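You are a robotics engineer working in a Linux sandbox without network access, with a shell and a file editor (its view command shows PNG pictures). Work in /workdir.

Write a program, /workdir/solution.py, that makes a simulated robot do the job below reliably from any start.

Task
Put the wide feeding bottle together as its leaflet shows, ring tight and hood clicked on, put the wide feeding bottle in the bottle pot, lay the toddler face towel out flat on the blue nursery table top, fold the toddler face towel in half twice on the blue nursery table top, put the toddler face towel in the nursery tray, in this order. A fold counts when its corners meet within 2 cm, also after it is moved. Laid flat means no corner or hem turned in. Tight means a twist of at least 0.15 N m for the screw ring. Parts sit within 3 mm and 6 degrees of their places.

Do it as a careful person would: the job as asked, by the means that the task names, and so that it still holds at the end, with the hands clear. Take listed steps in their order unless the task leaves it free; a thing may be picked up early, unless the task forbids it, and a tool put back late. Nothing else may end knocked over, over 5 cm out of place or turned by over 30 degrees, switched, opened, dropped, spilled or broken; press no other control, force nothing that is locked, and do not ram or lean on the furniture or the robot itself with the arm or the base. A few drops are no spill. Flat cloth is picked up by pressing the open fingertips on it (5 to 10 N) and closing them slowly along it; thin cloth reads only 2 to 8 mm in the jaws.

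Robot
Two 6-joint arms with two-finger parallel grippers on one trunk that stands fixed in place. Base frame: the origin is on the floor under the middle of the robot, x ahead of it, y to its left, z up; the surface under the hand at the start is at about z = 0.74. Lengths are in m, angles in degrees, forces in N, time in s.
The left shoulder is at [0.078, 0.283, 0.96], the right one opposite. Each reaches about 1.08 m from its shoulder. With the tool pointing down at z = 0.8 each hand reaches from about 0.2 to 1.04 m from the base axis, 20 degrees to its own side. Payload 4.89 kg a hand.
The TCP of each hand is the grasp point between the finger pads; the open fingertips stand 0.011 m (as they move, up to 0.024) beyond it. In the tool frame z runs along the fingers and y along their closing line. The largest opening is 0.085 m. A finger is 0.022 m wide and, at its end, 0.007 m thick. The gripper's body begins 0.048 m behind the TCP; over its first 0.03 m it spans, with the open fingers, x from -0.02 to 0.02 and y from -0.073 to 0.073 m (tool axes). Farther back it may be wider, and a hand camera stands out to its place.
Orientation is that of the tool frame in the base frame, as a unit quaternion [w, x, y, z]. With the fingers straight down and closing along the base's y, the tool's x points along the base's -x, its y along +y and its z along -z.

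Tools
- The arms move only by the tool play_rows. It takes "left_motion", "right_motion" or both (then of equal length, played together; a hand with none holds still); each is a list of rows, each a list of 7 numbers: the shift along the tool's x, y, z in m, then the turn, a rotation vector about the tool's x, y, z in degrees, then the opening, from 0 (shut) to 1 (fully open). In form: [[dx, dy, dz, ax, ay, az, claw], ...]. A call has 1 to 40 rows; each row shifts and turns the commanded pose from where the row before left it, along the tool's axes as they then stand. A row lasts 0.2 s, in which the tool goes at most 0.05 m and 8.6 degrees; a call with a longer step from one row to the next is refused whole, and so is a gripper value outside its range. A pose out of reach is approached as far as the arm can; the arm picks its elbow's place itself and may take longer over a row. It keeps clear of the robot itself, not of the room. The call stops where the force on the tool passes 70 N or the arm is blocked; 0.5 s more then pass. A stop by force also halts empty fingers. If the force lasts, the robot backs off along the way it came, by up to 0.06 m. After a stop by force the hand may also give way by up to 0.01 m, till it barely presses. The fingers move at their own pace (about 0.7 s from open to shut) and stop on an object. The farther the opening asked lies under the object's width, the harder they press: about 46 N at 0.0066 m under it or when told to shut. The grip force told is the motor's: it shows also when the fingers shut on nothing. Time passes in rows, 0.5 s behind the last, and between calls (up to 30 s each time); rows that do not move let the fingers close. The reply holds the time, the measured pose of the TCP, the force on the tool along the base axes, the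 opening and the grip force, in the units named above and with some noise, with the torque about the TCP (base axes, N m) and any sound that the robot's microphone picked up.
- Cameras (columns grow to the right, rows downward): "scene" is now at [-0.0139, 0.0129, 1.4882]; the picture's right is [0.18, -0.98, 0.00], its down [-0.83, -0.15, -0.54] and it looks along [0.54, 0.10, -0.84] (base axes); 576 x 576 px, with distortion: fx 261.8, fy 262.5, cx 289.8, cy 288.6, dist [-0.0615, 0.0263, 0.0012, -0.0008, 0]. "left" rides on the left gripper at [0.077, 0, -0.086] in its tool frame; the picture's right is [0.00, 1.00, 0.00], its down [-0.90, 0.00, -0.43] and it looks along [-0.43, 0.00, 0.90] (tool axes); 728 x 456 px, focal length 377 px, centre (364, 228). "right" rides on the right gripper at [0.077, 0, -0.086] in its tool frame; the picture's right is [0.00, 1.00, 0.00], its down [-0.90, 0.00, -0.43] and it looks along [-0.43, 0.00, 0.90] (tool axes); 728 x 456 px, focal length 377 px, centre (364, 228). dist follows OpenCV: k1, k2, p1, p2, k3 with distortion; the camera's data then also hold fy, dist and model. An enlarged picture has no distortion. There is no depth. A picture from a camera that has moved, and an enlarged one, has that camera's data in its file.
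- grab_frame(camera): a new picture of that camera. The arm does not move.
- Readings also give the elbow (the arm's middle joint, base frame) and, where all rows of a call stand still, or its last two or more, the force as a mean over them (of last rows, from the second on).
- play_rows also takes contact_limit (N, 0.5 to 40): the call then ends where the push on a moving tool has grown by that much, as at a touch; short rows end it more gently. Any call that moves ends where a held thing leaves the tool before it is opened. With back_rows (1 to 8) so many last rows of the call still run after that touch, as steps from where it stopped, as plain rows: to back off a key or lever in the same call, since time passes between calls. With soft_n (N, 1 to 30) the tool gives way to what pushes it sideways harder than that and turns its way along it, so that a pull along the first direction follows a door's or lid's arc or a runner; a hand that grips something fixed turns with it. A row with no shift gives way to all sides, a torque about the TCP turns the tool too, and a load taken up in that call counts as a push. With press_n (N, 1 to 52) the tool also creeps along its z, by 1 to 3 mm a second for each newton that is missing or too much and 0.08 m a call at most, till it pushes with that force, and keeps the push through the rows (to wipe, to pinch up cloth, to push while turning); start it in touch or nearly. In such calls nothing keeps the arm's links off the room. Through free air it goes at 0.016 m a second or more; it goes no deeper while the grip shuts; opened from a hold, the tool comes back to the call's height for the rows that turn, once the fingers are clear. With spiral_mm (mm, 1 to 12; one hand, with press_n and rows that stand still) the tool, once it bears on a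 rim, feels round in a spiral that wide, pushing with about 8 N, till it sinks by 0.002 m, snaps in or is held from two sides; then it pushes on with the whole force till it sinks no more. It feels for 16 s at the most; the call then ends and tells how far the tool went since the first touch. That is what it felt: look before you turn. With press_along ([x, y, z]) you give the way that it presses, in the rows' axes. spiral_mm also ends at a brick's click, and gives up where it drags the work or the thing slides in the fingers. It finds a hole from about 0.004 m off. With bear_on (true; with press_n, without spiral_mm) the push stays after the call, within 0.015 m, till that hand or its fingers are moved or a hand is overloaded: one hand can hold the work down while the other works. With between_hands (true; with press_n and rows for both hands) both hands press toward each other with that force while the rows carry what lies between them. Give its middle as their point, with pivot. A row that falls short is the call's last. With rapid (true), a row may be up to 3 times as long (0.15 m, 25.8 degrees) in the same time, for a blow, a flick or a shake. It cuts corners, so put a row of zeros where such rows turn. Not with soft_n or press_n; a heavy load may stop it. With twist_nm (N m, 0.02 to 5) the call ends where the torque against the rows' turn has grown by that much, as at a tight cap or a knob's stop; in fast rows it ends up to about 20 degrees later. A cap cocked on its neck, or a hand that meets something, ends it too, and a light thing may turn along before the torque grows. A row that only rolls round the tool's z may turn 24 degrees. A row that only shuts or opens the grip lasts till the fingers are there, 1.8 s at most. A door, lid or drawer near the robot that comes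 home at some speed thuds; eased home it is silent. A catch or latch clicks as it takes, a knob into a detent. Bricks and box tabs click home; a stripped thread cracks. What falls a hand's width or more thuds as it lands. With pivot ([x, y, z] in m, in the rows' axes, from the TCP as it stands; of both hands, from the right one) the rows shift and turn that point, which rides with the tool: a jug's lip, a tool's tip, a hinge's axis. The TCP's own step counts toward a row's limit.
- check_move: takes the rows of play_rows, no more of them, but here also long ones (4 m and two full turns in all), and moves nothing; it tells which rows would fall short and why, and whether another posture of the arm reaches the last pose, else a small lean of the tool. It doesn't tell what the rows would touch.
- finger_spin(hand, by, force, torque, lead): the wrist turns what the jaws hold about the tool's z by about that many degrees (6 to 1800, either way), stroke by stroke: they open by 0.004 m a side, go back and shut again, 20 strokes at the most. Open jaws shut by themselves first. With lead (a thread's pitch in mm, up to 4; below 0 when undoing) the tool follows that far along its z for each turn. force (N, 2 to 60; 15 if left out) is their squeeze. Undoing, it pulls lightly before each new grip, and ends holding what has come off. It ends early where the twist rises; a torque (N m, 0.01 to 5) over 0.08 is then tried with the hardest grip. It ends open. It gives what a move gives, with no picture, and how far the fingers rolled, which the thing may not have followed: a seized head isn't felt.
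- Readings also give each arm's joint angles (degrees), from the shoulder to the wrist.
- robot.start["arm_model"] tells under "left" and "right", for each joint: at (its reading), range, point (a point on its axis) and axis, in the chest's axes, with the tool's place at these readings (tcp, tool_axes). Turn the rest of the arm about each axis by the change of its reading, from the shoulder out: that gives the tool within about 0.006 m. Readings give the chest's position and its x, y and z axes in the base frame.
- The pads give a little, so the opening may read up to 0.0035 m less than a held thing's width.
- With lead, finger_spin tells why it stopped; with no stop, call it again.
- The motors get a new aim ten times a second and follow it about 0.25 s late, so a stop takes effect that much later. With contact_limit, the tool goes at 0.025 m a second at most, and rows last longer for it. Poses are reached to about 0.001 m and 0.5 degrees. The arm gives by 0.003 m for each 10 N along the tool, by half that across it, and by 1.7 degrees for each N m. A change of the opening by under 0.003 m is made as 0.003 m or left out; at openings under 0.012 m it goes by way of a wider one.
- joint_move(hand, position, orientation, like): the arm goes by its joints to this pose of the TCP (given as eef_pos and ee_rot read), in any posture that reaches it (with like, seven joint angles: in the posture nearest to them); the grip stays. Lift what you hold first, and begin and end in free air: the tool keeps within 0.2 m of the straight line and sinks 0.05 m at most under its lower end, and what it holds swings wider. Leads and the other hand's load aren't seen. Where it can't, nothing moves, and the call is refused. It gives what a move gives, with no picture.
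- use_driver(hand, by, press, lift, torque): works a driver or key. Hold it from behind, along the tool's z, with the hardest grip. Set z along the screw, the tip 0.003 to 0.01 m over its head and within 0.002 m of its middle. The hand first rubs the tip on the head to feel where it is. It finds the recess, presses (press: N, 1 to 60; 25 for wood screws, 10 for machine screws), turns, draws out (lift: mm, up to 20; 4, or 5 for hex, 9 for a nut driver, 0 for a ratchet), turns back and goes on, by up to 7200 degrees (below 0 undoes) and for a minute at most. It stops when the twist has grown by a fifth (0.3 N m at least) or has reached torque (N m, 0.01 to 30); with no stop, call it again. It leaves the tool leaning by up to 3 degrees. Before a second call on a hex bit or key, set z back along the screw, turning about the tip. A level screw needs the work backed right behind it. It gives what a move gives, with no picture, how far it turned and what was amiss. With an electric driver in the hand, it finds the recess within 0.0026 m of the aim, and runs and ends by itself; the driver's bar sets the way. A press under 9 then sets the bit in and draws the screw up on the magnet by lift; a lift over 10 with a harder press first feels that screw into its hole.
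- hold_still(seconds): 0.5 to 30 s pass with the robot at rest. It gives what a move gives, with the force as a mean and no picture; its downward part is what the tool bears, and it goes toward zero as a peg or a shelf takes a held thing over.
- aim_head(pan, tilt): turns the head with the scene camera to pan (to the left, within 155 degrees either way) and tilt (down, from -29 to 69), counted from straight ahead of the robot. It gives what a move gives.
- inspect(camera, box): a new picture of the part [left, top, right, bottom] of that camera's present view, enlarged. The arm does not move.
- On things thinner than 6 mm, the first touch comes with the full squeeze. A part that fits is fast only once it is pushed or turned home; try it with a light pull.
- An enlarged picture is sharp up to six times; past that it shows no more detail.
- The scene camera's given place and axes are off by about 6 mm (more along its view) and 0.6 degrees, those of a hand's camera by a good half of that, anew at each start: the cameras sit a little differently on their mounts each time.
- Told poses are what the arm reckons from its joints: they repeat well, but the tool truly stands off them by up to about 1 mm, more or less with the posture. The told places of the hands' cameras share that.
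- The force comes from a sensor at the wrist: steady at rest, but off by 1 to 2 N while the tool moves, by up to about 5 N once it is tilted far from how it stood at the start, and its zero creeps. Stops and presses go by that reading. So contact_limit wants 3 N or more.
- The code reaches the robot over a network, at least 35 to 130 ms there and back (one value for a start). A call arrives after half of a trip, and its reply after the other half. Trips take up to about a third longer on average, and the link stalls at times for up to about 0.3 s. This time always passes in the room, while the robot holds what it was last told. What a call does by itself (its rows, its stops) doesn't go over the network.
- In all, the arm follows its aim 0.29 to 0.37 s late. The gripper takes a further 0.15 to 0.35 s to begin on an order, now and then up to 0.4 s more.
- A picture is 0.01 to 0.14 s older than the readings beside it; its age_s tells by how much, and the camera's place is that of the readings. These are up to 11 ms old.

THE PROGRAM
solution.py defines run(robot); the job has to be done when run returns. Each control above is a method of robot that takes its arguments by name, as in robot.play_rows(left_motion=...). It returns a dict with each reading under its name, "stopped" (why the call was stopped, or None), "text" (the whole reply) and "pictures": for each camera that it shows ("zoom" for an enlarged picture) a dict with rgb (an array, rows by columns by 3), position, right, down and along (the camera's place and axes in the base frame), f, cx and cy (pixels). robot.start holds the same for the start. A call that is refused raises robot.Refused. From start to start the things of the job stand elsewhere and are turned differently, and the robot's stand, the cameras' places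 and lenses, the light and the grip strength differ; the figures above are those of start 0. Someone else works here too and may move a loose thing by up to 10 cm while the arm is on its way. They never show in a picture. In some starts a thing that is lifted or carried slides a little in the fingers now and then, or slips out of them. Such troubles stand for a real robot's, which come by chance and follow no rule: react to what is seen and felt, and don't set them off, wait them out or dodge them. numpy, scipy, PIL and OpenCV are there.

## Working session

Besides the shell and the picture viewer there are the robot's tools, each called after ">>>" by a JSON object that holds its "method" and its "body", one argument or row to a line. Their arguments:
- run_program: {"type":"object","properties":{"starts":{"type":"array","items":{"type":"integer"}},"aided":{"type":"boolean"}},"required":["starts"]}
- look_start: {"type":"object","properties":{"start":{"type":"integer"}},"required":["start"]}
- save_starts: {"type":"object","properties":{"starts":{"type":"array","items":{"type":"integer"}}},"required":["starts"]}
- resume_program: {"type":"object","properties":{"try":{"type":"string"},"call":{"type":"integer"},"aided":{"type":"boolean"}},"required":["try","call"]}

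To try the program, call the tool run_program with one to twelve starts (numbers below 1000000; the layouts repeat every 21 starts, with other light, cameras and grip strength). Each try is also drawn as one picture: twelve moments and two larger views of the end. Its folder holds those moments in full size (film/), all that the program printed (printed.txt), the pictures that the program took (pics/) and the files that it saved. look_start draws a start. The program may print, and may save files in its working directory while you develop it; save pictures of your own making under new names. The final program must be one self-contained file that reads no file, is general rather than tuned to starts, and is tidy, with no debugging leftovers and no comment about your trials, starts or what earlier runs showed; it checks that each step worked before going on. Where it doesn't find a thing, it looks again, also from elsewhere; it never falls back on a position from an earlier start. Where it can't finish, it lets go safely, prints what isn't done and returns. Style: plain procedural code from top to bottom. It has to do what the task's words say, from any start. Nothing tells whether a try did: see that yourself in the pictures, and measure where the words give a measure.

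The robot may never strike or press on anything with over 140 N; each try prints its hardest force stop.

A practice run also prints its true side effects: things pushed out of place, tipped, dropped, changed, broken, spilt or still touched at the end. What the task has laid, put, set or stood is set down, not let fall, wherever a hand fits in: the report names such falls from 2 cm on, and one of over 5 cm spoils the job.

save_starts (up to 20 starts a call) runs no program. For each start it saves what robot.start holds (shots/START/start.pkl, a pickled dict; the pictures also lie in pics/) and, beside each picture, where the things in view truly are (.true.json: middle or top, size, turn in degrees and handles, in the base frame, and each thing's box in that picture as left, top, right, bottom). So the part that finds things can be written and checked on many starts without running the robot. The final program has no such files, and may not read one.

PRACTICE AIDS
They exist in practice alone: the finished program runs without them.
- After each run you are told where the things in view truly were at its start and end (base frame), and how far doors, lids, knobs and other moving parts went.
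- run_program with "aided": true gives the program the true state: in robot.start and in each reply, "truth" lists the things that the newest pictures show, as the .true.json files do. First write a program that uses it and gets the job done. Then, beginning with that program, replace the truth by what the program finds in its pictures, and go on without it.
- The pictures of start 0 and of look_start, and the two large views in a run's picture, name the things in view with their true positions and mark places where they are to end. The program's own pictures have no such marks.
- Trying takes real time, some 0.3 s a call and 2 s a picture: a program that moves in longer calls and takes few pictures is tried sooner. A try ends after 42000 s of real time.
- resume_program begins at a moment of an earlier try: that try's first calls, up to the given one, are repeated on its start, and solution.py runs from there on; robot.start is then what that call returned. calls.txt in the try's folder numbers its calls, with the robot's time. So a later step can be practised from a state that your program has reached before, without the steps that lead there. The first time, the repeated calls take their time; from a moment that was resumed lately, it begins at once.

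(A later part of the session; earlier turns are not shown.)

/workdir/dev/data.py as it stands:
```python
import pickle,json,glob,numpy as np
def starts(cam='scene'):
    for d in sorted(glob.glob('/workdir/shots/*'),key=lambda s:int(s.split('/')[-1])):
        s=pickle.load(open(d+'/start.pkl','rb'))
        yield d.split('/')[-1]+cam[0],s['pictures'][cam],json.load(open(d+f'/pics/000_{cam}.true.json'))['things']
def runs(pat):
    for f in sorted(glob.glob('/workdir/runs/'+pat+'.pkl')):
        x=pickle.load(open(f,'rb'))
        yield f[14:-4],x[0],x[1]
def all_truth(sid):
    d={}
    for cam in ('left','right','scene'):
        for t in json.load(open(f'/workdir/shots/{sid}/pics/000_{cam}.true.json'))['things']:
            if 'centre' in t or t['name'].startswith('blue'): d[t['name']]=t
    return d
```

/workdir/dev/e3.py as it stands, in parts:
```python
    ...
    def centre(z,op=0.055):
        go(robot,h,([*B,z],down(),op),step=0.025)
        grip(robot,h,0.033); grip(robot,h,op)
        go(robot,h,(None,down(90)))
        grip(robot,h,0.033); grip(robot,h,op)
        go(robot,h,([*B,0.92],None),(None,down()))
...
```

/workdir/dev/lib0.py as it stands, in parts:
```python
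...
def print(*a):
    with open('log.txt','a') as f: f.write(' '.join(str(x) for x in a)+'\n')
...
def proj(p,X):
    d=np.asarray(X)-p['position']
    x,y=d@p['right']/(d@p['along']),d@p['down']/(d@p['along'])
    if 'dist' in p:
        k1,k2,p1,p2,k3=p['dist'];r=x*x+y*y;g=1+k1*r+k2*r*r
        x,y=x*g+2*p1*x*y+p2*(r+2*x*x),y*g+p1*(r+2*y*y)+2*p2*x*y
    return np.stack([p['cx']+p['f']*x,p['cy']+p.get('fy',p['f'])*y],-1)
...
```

```bash
cd /workdir && cat > dev/s1_head.py <<'E'
"""Assembles the feeding bottle and stands it in its pot, then spreads the towel, folds it twice and trays it."""
import cv2
import numpy as np
from scipy.spatial.transform import Rotation

TABLE = 0.74
HANDS = ('left', 'right')
SIDE = {'left': 1, 'right': -1}
ARM_BASE = {'left': np.array([0.06, 0.42]), 'right': np.array([0.06, -0.42])}
FULLY_OPEN = 0.085

# Hues as (log red/green, log blue/green), counted from the hue of the table top.
HUES = {'table': (0, 0), 'white': (0.21, -0.17), 'beige': (0.27, -0.32), 'yellow': (0.40, -0.78),
        'green': (-0.38, -0.50), 'blue': (-0.33, 0.31), 'pink': (0.75, 0.10), 'purple': (0.42, 0.42)}

# Round things: their hues and their profile as (height, radius).
ROUND = {
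    'bottle': (('beige', 'white'), [(0, 0.028), (0.011, 0.028), (0.078, 0.025), (0.105, 0.018)]),
    'sleeve': (('green',), [(0, 0.0295), (0.032, 0.0295)]),
    'vent': (('blue',), [(0, 0.014), (0.013, 0.018), (0.016, 0.018), (0.021, 0.009)]),
    'teat': (('yellow',), [(0, 0.018), (0.003, 0.018), (0.036, 0.005), (0.040, 0.003)]),
    'ring': (('pink',), [(0, 0.0255), (0.014, 0.0255), (0.022, 0.0225)]),
    'hood': (('white',), [(0, 0.0255), (0.026, 0.0255), (0.052, 0.0145)]),
    'pot': (('purple',), [(0, 0.040), (0.060, 0.040)]),
}
# Oblong things: their hues and their half length, half width and height.
OBLONG = {
    'tray': (('white', 'beige'), (0.110, 0.105, 0.035)),
    'basket': (('green', 'yellow'), (0.125, 0.110, 0.045)),
    'leaflet': (('white', 'beige', 'green', 'pink'), (0.0, 0.210, 0.265)),
}
LEAFLET_LEAN = 0.5
PARTS = ('bottle', 'sleeve', 'vent', 'teat', 'ring', 'hood')

READING = {}    # the newest readings
AIM = {}        # for each hand, what it was last told: place, yaw, tilt, axes and gap of the jaws
PLACE = {}      # for each thing on the table: x, y and yaw
SCENE = {}      # the head camera, its offset and the bare part of the table top


class GiveUp(Exception):
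    """A step could not be done."""


E
cat > dev/s2_vision.py <<'E'
# ---------------------------------------------------------------- pictures

def unit(vector):
    return np.asarray(vector, float) / max(np.linalg.norm(vector), 1e-9)


def heading(degrees):
    angle = np.radians(degrees)
    return np.stack([np.cos(angle), np.sin(angle)], -1)


def turned(points, degrees):
    cos, sin = heading(degrees)
    return np.asarray(points) @ np.array([[cos, sin], [-sin, cos]])


def grid(centre, half, cell):
    steps = np.arange(-half, half + cell / 2, cell)
    return np.stack(np.meshgrid(centre[0] + steps, centre[1] + steps, indexing='ij'), -1)


def pixels(picture, xy, z):
    """Where the points xy at the height z lie in the picture."""
    xy = np.asarray(xy, float)
    ray = np.concatenate([xy, np.full(xy.shape[:-1] + (1,), z)], -1) - picture['position']
    depth = np.maximum(ray @ picture['along'], 1e-3)
    x, y = ray @ picture['right'] / depth, ray @ picture['down'] / depth
    if 'dist' in picture:
        k1, k2, p1, p2 = picture['dist'][:4]
        r = x * x + y * y
        gain = 1 + k1 * r + k2 * r * r
        x, y = x * gain + 2 * p1 * x * y + p2 * (r + 2 * x * x), y * gain + p1 * (r + 2 * y * y) + 2 * p2 * x * y
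    return np.stack([picture['cx'] + picture['f'] * x, picture['cy'] + picture.get('fy', picture['f']) * y], -1)


def plan_view(picture, centre, half, cell, z=TABLE):
    """The picture laid out on a level plane (rows along x, columns along y), each cell named by its hue."""
    at = pixels(picture, grid(centre, half, cell), z).astype(np.float32)
    rgb = cv2.remap(cv2.GaussianBlur(picture['rgb'].astype(np.float32), (0, 0), 0.8), at[..., 0], at[..., 1],
                    cv2.INTER_LINEAR)
    logs = np.log(rgb + 2)
    hue = logs[..., ::2] - logs[..., 1:2]
    seen = rgb[..., 1] > 0
    if not seen.any():
        raise GiveUp('a camera shows nothing of the table')
    blueness = hue[..., 1] - hue[..., 0]
    lit = seen & (rgb[..., 1] >= 0.5 * np.percentile(rgb[seen, 1], 70))
    table = lit & (np.abs(blueness - np.percentile(blueness[lit], 88, method='nearest')) < 0.13)
    hue -= np.median(hue[table], 0)
    light = logs[..., 1] - np.median(logs[table, 1])
    label = np.argmin([np.square(hue - np.float32(own)).sum(-1) for own in HUES.values()], 0)
    label[~seen | (np.isin(label, (1, 2)) & (light < -0.65))] = -1
    return {'label': label, 'light': light, 'seen': seen, 'corner': np.asarray(centre[:2]) - half, 'cell': cell,
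            'eye': picture['position']}


def mask_of(view, hues):
    return np.isin(view['label'], [list(HUES).index(hue) for hue in hues])


def sample(view, image, xy):
    """The values of an image that has the cells of the view, at the points xy."""
    cells = np.round((np.asarray(xy) - view['corner']) / view['cell']).astype(int)
    return image[np.clip(cells[..., 0], 0, image.shape[0] - 1), np.clip(cells[..., 1], 0, image.shape[1] - 1)]


def outline_model(name):
    """Outward normals round a thing and, for each, the points (x, y, height) that may make its outline there."""
    if name in ROUND:
        normals = heading(np.arange(0, 360, 12))
        return normals, np.array([[[*normal * radius, height] for height, radius in ROUND[name][1]]
                                  for normal in normals])
    length, width, height = OBLONG[name][1]
    if name == 'leaflet':
        edge = [((-1, 0), [(0, y, 0)]) for y in np.linspace(-0.95, 0.95, 16) * width]
        edge += [((0, side), [(LEAFLET_LEAN * z, side * width, z)]) for side in (-1, 1)
                 for z in (0.01, 0.02, 0.03, 0.04, 0.05)]
    else:
        rim = [((side, 0), (side * length, part * width)) for side in (-1, 1) for part in np.linspace(-0.8, 0.8, 7)]
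        rim += [((0, side), (part * length, side * width)) for side in (-1, 1) for part in np.linspace(-0.8, 0.8, 7)]
        edge = [(normal, [(*xy, height), (*(np.array(xy) - 0.005 * np.array(normal)), 0)]) for normal, xy in rim]
    return np.array([normal for normal, _ in edge], float), np.array([points for _, points in edge])


def outline_fit(view, name, spots, yaws=(0,), lift=0.0, blur=0.002):
    """The spot and yaw at which the thing's outline best parts its own hues from the rest, and how well (0 to 1)."""
    own = mask_of(view, (ROUND.get(name) or OBLONG[name])[0]).astype(np.float32)
    own = cv2.GaussianBlur(own, (0, 0), 0.7 * blur / view['cell'])
    normals, points = outline_model(name)
    eye = view['eye']
    stretch = ((eye[2] - TABLE) / (eye[2] - TABLE - lift - points[..., 2]))[..., None]
    best = (-1.0, spots[0], 0)
    for yaw in yaws:
        out = turned(normals, yaw)
        shadow = eye[:2] + (spots[:, None, None] + turned(points[..., :2], yaw) - eye[:2]) * stretch
        outermost = np.argmax((shadow * out[:, None]).sum(-1), -1)
        edge = np.take_along_axis(shadow, outermost[..., None, None], 2)[:, :, 0]
        score = (sample(view, own, edge - blur * out) - sample(view, own, edge + blur * out)).mean(1)
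        score += 0.25 * (sample(view, own, edge - 2.5 * blur * out) - sample(view, own, edge + 2.5 * blur * out)).mean(1)
        if score.max() / 1.1 > best[0]:
            best = (score.max() / 1.1, spots[score.argmax()], yaw)
    return best


def find_in(view, name, spots, yaws=(0,), lift=0.0, step=0.004, blur=0.002):
    """Looks for a thing at the given spots, which lie a step apart; gives how well it fits, its place and its yaw."""
    if len(spots) == 0:
        return 0.0, np.zeros(2), 0
    _, xy, yaw = outline_fit(view, name, spots, yaws, lift, max(step, blur))
    yaws = yaw + np.arange(-6, 7, 1.5) if len(yaws) > 1 else yaws
    return outline_fit(view, name, grid(xy, 1.5 * step, step / 6).reshape(-1, 2), yaws, lift, blur)


def gap_to(name, xy):
    """How far the points xy lie outside the footprint of a thing; behind the leaflet's foot counts as inside."""
    offset = turned(np.asarray(xy) - PLACE[name][:2], -PLACE[name][2])
    if name in ROUND:
        return np.linalg.norm(offset, axis=-1) - ROUND[name][1][0][1]
    beyond = np.abs(offset) - OBLONG[name][1][:2]
    if name == 'leaflet':
        beyond[..., 0] = -offset[..., 0]
    return np.linalg.norm(np.maximum(beyond, 0), axis=-1) + np.minimum(beyond.max(-1), 0)


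def open_spots(view, name, centre, half, step):
    """Spots where the thing could stand: near cells of its hue, with table about, and not inside a larger thing."""
    spots = grid(centre, half, step).reshape(-1, 2)
    size = round((0.07 if name in ROUND else 0.3) / view['cell'])
    for hues, least in (((ROUND.get(name) or OBLONG[name])[0], 0.02 if name in ROUND else 0.15), (('table',), 0.1)):
        share = cv2.blur(mask_of(view, hues).astype(np.float32), (size, size))
        spots = spots[sample(view, share, spots) > least]
    for other in OBLONG:
        if other != name and other in PLACE:
            spots = spots[gap_to(other, spots) > 0.012]
    if name == 'hood' and 'bottle' in PLACE:
        spots = spots[gap_to('bottle', spots) > 0.015]
    return spots


def find_anywhere(view, name, centre, half):
    if name in ROUND:
        return find_in(view, name, open_spots(view, name, centre, half, 0.005), step=0.005, blur=0.003)
    yaws = np.arange(-24, 25, 6) if name == 'leaflet' else np.arange(-90, 90, 9)
    return find_in(view, name, open_spots(view, name, centre, half, 0.012), yaws, step=0.012, blur=0.004)


E
cat > /tmp/tv.py <<'E'
import sys,time; sys.path.insert(0,'/workdir/dev')
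from data import *
exec(open('/workdir/dev/s1_head.py').read()+open('/workdir/dev/s2_vision.py').read())
N=dict(bottle='wide feeding bottle',sleeve='grip sleeve',vent='air vent',teat='amber teat',ring='screw ring',hood='teat hood',pot='bottle pot',tray='nursery tray',basket='small towel basket',leaflet='bottle leaflet')
ims=[]
for n,p,T in starts():
    d=all_truth(n[:-1]); t0=time.time(); PLACE.clear()
    v=plan_view(p,(0.65,0.05),0.7,0.002); out=[]; errs={}
    for k in ('leaflet','tray','basket','pot')+PARTS:
        s,xy,yaw=find_anywhere(v,k,(0.65,0.05),0.6)
        if s>0.3: PLACE[k]=np.r_[xy,yaw]
        if N[k] in d:
            c=np.array(d[N[k]]['centre'][:2])
            if k=='leaflet': c-=0.0965*heading(d[N[k]]['yaw']+90)
            errs[k]=(s,xy-c)
    m=np.median([e[1] for e in errs.values()],0)
    print(n,'%.1fs'%(time.time()-t0),(m*1000).round().astype(int),' '.join(f"{k[:3]}{int(s*100)}:{np.linalg.norm(e-m)*1000:.0f}" for k,(s,e) in errs.items()))
    pal=np.array([(90,120,140),(255,255,255),(210,170,110),(255,200,0),(0,160,0),(0,0,255),(255,20,147),(128,0,128),(0,0,0)],np.uint8)
    im=pal[v['label']].copy()
    for k,q in PLACE.items(): cv2.circle(im,tuple(int(x) for x in ((q[:2]-v['corner'])/0.002)[::-1]),3,(255,0,0),-1)
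    ims.append(im[120:560,50:650][::-1,::-1])
from PIL import Image
Image.fromarray(np.vstack([np.hstack([ims[i] for i in r]) for r in ((0,9,20),(10,18,7))])).save('/tmp/a.png')
E
python3 /tmp/tv.py
```

```text
0s 1.3s [-9 -2] lea94:6 tra90:4 bas63:2 pot56:4 bot98:1 sle72:2 ven85:1 tea45:5 rin91:1 hoo88:4
1s 1.1s [ 4 -7] tra92:4 bas74:3 pot62:3 bot96:1 sle75:3 ven90:0 tea34:7 rin89:3 hoo65:3
2s 1.2s [ 4 -4] tra91:4 bas74:4 pot61:3 bot65:1 sle79:1 ven94:1 tea40:4 rin94:2 hoo80:2
3s 1.1s [ 8 13] lea70:7 tra71:5 bas95:6 pot56:5 bot64:2 sle70:3 ven92:2 tea0:263 rin96:5 hoo95:5
4s 1.1s [ 0 11] tra66:10 bas90:8 pot58:7 bot91:3 sle84:3 ven95:4 tea41:10 rin95:1 hoo64:7
5s 1.1s [26  5] lea80:8 tra65:2 bas93:6 pot77:8 bot89:3 sle77:2 ven88:4 tea44:2 rin98:5 hoo98:5
6s 1.2s [5 1] lea82:1 tra67:6 bas85:2 pot75:4 bot82:2 sle83:2 ven89:1 tea48:4 rin96:2 hoo93:1
7s 1.1s [-4 -2] tra91:2 bas85:2 pot55:1 bot90:1 sle77:2 ven93:2 tea43:7 rin96:1 hoo79:0
8s 1.1s [1 2] lea92:1 tra93:6 bas86:5 pot55:2 bot97:1 sle84:2 ven86:3 tea42:6 rin97:2 hoo92:0
9s 1.1s [-9 -7] lea75:3 tra84:3 bas60:9 pot55:1 bot65:1 sle76:1 ven84:2 tea45:8 rin89:1 hoo92:4
10s 1.1s [18  4] tra59:9 bas92:8 pot81:7 bot83:2 sle92:5 ven90:2 tea41:9 rin96:5 hoo92:2
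11s 1.1s [16  0] lea79:5 tra76:4 bas92:5 pot57:5 bot92:4 sle81:3 ven85:2 tea43:3 rin98:2 hoo92:2
12s 1.1s [3 7] lea81:2 tra87:3 bas90:1 pot58:4 bot58:2 sle80:2 ven92:2 tea45:3 rin96:1 hoo97:1
13s 1.1s [3 2] lea83:0 tra89:1 bas90:2 pot61:1 bot43:653 sle86:1 ven90:1 tea47:3 rin92:1 hoo98:1
14s 1.1s [9 8] tra82:2 bas89:5 pot58:5 bot78:1 sle84:3 ven91:1 tea44:5 rin95:1 hoo81:2
15s 1.2s [11 10] tra74:3 bas94:6 pot72:4 bot93:3 sle89:3 ven92:2 tea47:2 rin96:0 hoo69:2
16s 1.2s [3 2] lea92:3 tra89:5 bas89:1 pot57:1 bot98:2 sle82:1 ven93:1 tea46:5 rin92:2 hoo81:1
17s 1.1s [-3 11] tra84:4 bas91:1 pot59:4 bot66:5 sle84:1 ven95:0 tea48:4 rin89:1 hoo94:3
18s 1.1s [10  9] tra65:6 bas75:5 pot67:7 bot58:3 sle70:4 ven46:7 tea35:6 rin88:2 hoo76:3
19s 1.2s [ 9 -3] tra91:2 bas49:16 pot66:1 bot94:3 sle65:1 ven84:0 tea33:6 rin93:0 hoo89:3
20s 1.2s [ 1 13] tra87:1 bas83:1 pot64:2 bot85:2 sle94:2 ven98:1 tea42:4 rin98:2 hoo97:0
21s 1.2s [-1  3] lea91:1 tra87:6 bas62:8 pot55:1 bot95:1 sle73:1 ven82:1 tea40:4 rin93:1 hoo90:3
22s 1.2s [7 2] lea85:5 tra76:5 bas81:4 pot59:4 bot93:2 sle73:2 ven83:2 tea35:8 rin91:1 hoo86:2
23s 1.1s [-10  18] lea81:2 tra85:6 bas94:2 pot57:3 bot71:2 sle81:2 ven94:3 tea41:5 rin94:2 hoo82:1
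24s 1.1s [-2 -9] lea77:4 tra70:8 bas95:2 pot69:8 bot72:2 sle93:2 ven96:3 tea0:260 rin98:1 hoo96:3
25s 1.2s [ -9 -10] tra87:1 bas70:6 pot61:2 bot93:0 sle77:1 ven87:1 tea34:6 rin92:1 hoo62:3
42s 1.1s [15 14] lea79:11 tra83:4 bas95:6 pot57:8 bot97:3 sle77:1 ven82:2 tea41:1 rin95:2 hoo87:5
43s 1.2s [1 8] lea91:1 tra90:1 bas81:1 pot64:2 bot91:2 sle84:2 ven96:1 tea43:6 rin97:1 hoo91:1
```

View /tmp/a.png

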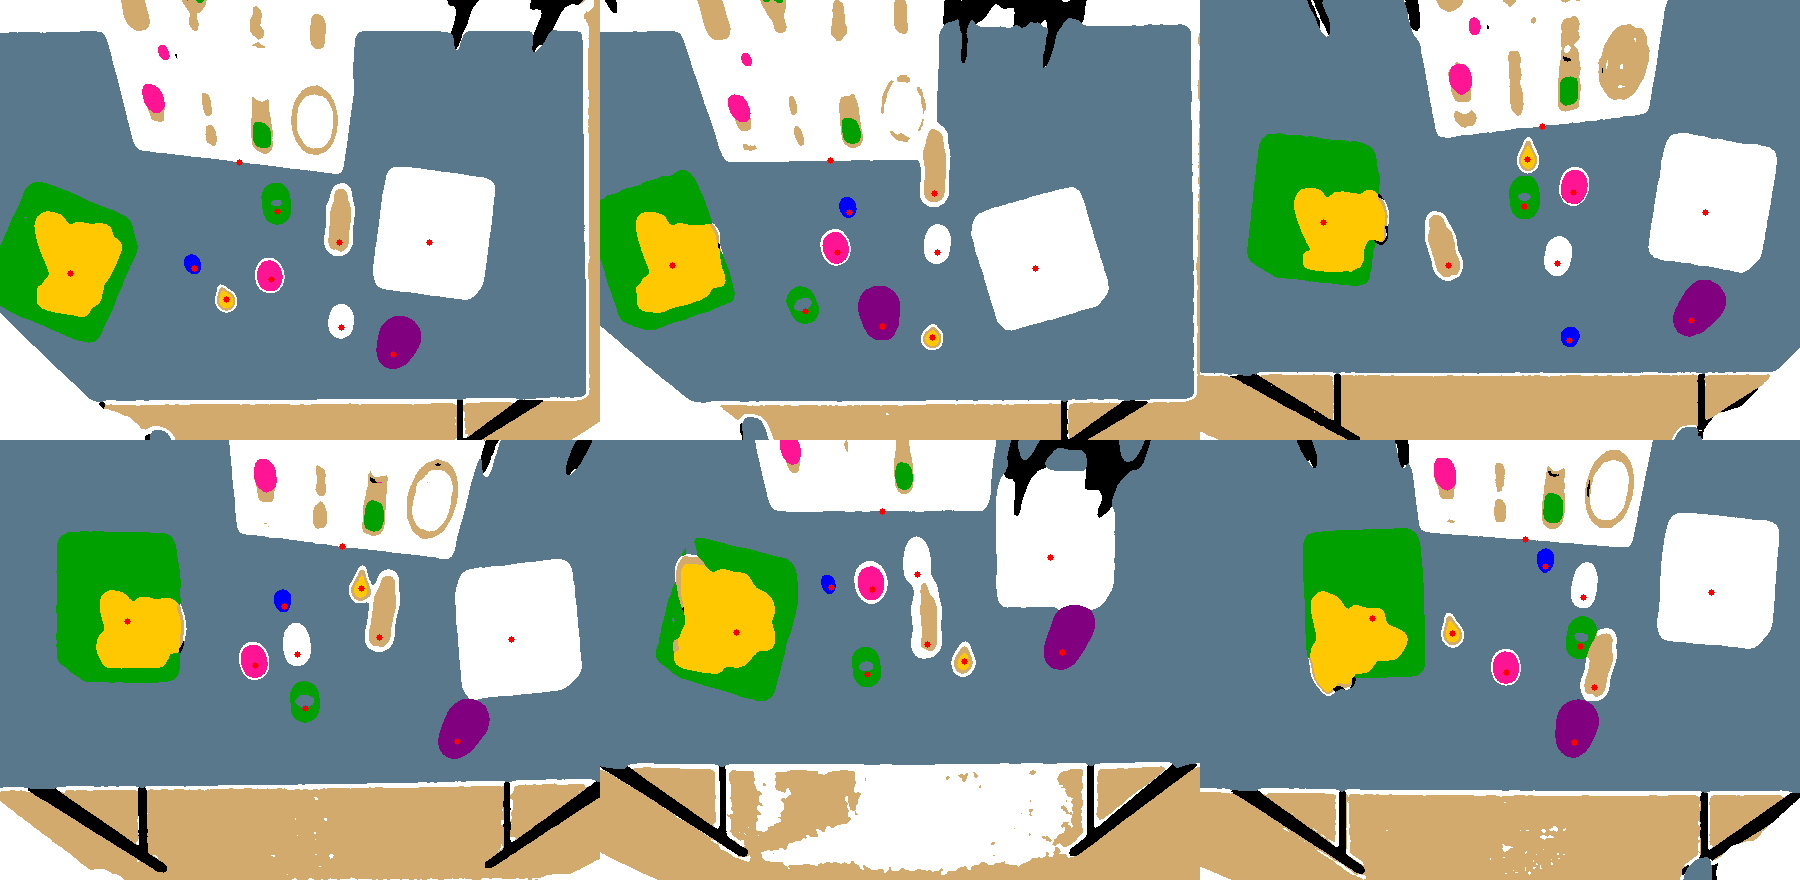

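```bash
cd /workdir && cat > /tmp/tv2.py <<'E'
import sys,time; sys.path.insert(0,'/workdir/dev')
from data import *
exec(open('/workdir/dev/s1_head.py').read()+open('/workdir/dev/s2_vision.py').read())
from PIL import Image
N=dict(bottle='wide feeding bottle',sleeve='grip sleeve',vent='air vent',teat='amber teat',ring='screw ring',hood='teat hood',pot='bottle pot')
ims=[]; last=None
for n,p,T in list(runs('00[78]*/*_above'))+list(runs('00[78]*/first'))+list(runs('00[78]*/pot_over')):
    d={t['name']:t for t in T if 'centre' in t}
    k={'first':'bottle','pot':'pot'}.get(n.split('/')[1].split('_')[0],n.split('/')[1].split('_')[0])
    if N[k] not in d: continue
    c=np.array(d[N[k]]['centre'][:2]); t0=time.time()
    v=plan_view(p,c,0.2,0.001)
    s,xy,_=find_in(v,k,grid(c+0.007,0.035,0.003).reshape(-1,2),step=0.003,blur=0.0015)
    if n[:11]!=last: print(); print(n[:11],end=' ')
    last=n[:11]; print(k,int(s*100),((xy-c)*1000).round(1),end=' ')
    if n.startswith('008_start6') or n.startswith('007_start12/teat'):
        im=p['rgb'].copy(); a=np.linspace(0,6.3,60)
        for h,r in ROUND[k][1]:
            cv2.polylines(im,[np.round(pixels(p,xy+r*np.c_[np.cos(a),np.sin(a)],TABLE+h)*16).astype(np.int32)],True,(255,255,0),1,cv2.LINE_AA,4)
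        u=pixels(p,xy,TABLE+ROUND[k][1][-1][0]/2).astype(int); ims.append(cv2.resize(cv2.getRectSubPix(im,(190,190),(float(u[0]),float(u[1]))),(380,380)))
ims+=[ims[0]*0]*(-len(ims)%4)
Image.fromarray(np.vstack([np.hstack(ims[i:i+4]) for i in range(0,len(ims),4)])).save('/tmp/a.png')
E
python3 /tmp/tv2.py
```

```text
007_start0/ ring 83 [ 0.  -0.5] sleeve 77 [-0.5 -1. ] teat 84 [-1.   0.5] vent 96 [0.5 0. ] 
007_start12 ring 92 [-1.5 -0.5] sleeve 92 [-2.  0.] teat 71 [-2.  -0.5] vent 97 [-2.5 -0.5] 
007_start3/ ring 84 [-1.  -3.5] sleeve 75 [2.5 0. ] teat 77 [-4. -4.] vent 98 [3.5 0.5] 
007_start6/ ring 74 [-3.  2.] sleeve 69 [-1.5  2. ] teat 83 [-2.   1.5] vent 97 [0.5 3.5] 
008_start0/ hood 82 [ 0.  -0.5] ring 84 [0.  0.5] sleeve 78 [ 0.5 -1. ] teat 56 [1.5 0.5] vent 97 [1. 0.] 
008_start3/ hood 69 [ 4.  -0.5] ring 89 [4.  0.5] sleeve 80 [3.5 0. ] teat 84 [ 2.  -0.5] vent 98 [3.5 0.5] 
008_start6/ ring 80 [-2.   2.5] sleeve 70 [-2.5  2. ] teat 88 [-1.   1.5] vent 98 [-1.5  2.5] 
008_start0/ bottle 93 [ 0.  -0.5] 
008_start3/ bottle 84 [3.5 0.5] 
008_start6/ bottle 84 [-1.5  1.5] 
008_start0/ pot 52 [4. 0.] 
008_start3/ pot 42 [11.  1.] 
```

View /tmp/a.png

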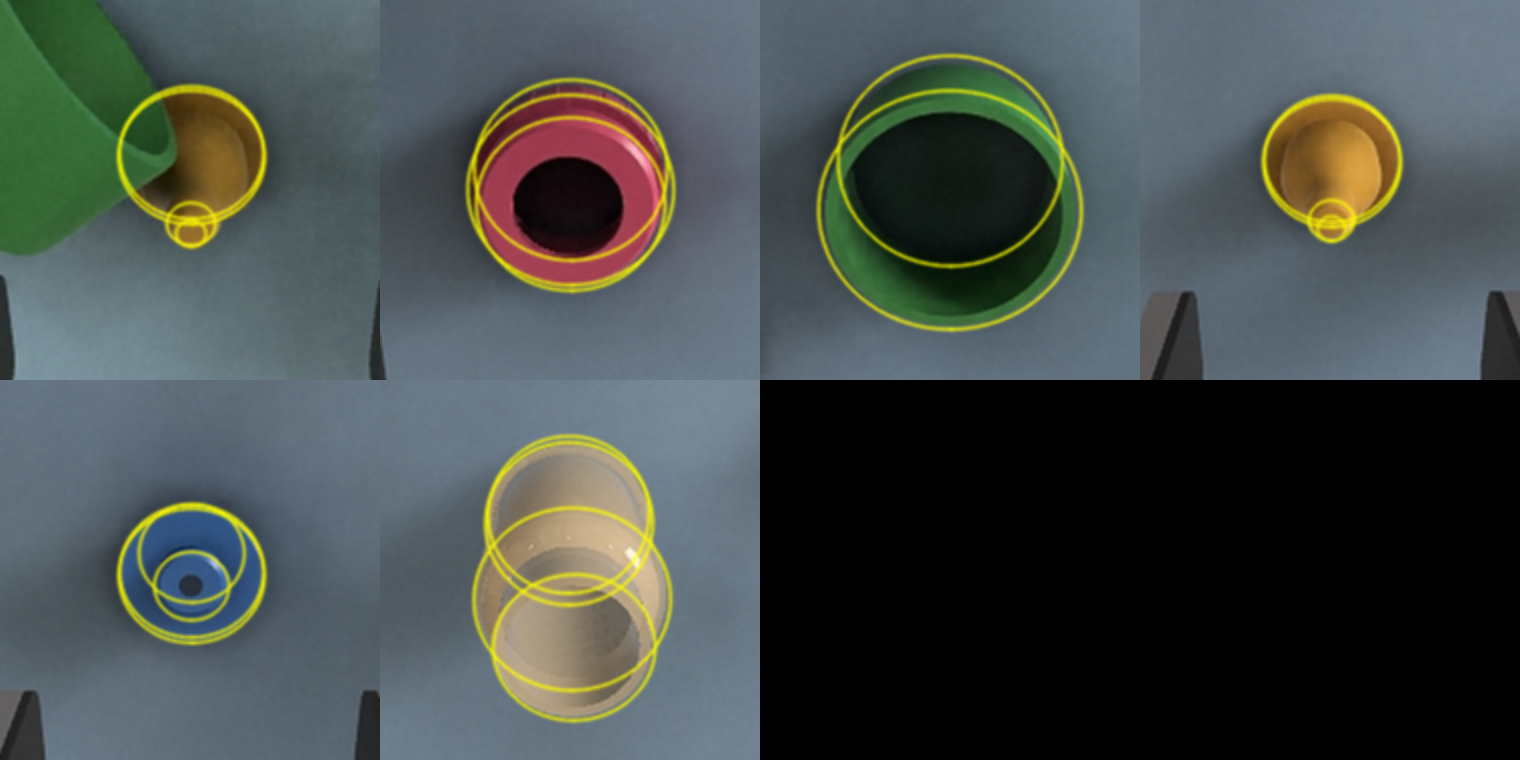

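```bash
cd /workdir && cat > /tmp/tv3.py <<'E'
import sys,time,random; sys.path.insert(0,'/workdir/dev')
from data import *
exec(open('/workdir/dev/s1_head.py').read()+open('/workdir/dev/s2_vision.py').read())
N=dict(bottle='wide feeding bottle',sleeve='grip sleeve',vent='air vent',teat='amber teat',ring='screw ring',hood='teat hood',pot='bottle pot')
D={k:[] for k in N}
items=list(starts('left'))+list(starts('right'))+list(runs('00[78]*/*_above'))+list(runs('00[78]*/first'))+list(runs('00[78]*/cal?'))
random.seed(1); random.shuffle(items)
for n,p,T in items:
    d={t['name']:t for t in T if 'centre' in t}
    for k in N:
        t=d.get(N[k])
        if not t or t['foot_top_z'][0]>0.742 or t['tilt']>3 or len(D[k])>=14: continue
        b=t['box']
        if b[0]<8 or b[1]<8 or b[2]>720 or b[3]>300: continue
        c=np.array(t['centre'][:2]); v=plan_view(p,c,0.2,0.001)
        s,xy,_=find_in(v,k,grid(c,0.009,0.003).reshape(-1,2),step=0.003,blur=0.0015)
        if s>0.4: D[k].append((v,xy,c))
def ev(k): return np.mean([outline_fit(v,k,grid(xy,0.003,0.00075).reshape(-1,2),blur=0.0015)[0] for v,xy,c in D[k]])
for k in N:
    pr=[list(x) for x in ROUND[k][1]]; ROUND[k]=(ROUND[k][0],pr); best=b0=ev(k)
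    for st in (0.002,0.001,0.0005):
        for i in range(len(pr)):
            for j in ((1,0) if 0<i<len(pr)-1 and st>0.0006 else (1,)):
                for sg in (1,-1):
                    for rep in range(3):
                        dd=sg*st*(1 if j else 2); pr[i][j]+=dd; e=ev(k)
                        if e>best+0.002: best=e
                        else: pr[i][j]-=dd; break
    print(k,len(D[k]),round(b0,2),round(best,2),np.round(pr,4).tolist(),flush=True)
E
time python3 /tmp/tv3.py
```

```text
Traceback (most recent call last):
  File "/tmp/tv3.py", line 13, in <module>
    b=t['box']
      ~^^^^^^^
KeyError: 'box'

real	0m0.382s
user	0m0.440s
sys	0m0.076s
```

```bash
cd /workdir && sed -i "s/b=t\['box'\]/u=pixels(p,t['centre'][:2],0.76); b=[u[0]-50,u[1]-50,u[0]+50,u[1]+30]/" /tmp/tv3.py && time python3 /tmp/tv3.py
```

```text
bottle 14 0.81 0.81 [[0.0, 0.028], [0.011, 0.028], [0.078, 0.025], [0.105, 0.018]]
sleeve 14 0.87 0.95 [[0.0, 0.028], [0.032, 0.029]]
vent 14 0.97 0.97 [[0.0, 0.0135], [0.013, 0.018], [0.016, 0.018], [0.021, 0.009]]
teat 14 0.76 0.95 [[0.0, 0.0155], [0.003, 0.017], [0.036, 0.005], [0.04, 0.003]]
ring 14 0.9 0.96 [[0.0, 0.0245], [0.01, 0.025], [0.022, 0.0225]]
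hood 14 0.71 0.84 [[0.0, 0.024], [0.022, 0.025], [0.052, 0.0125]]
pot 5 0.7 0.88 [[0.0, 0.036], [0.06, 0.04]]
real	0m9.318s
user	0m9.249s
sys	0m0.352s
```

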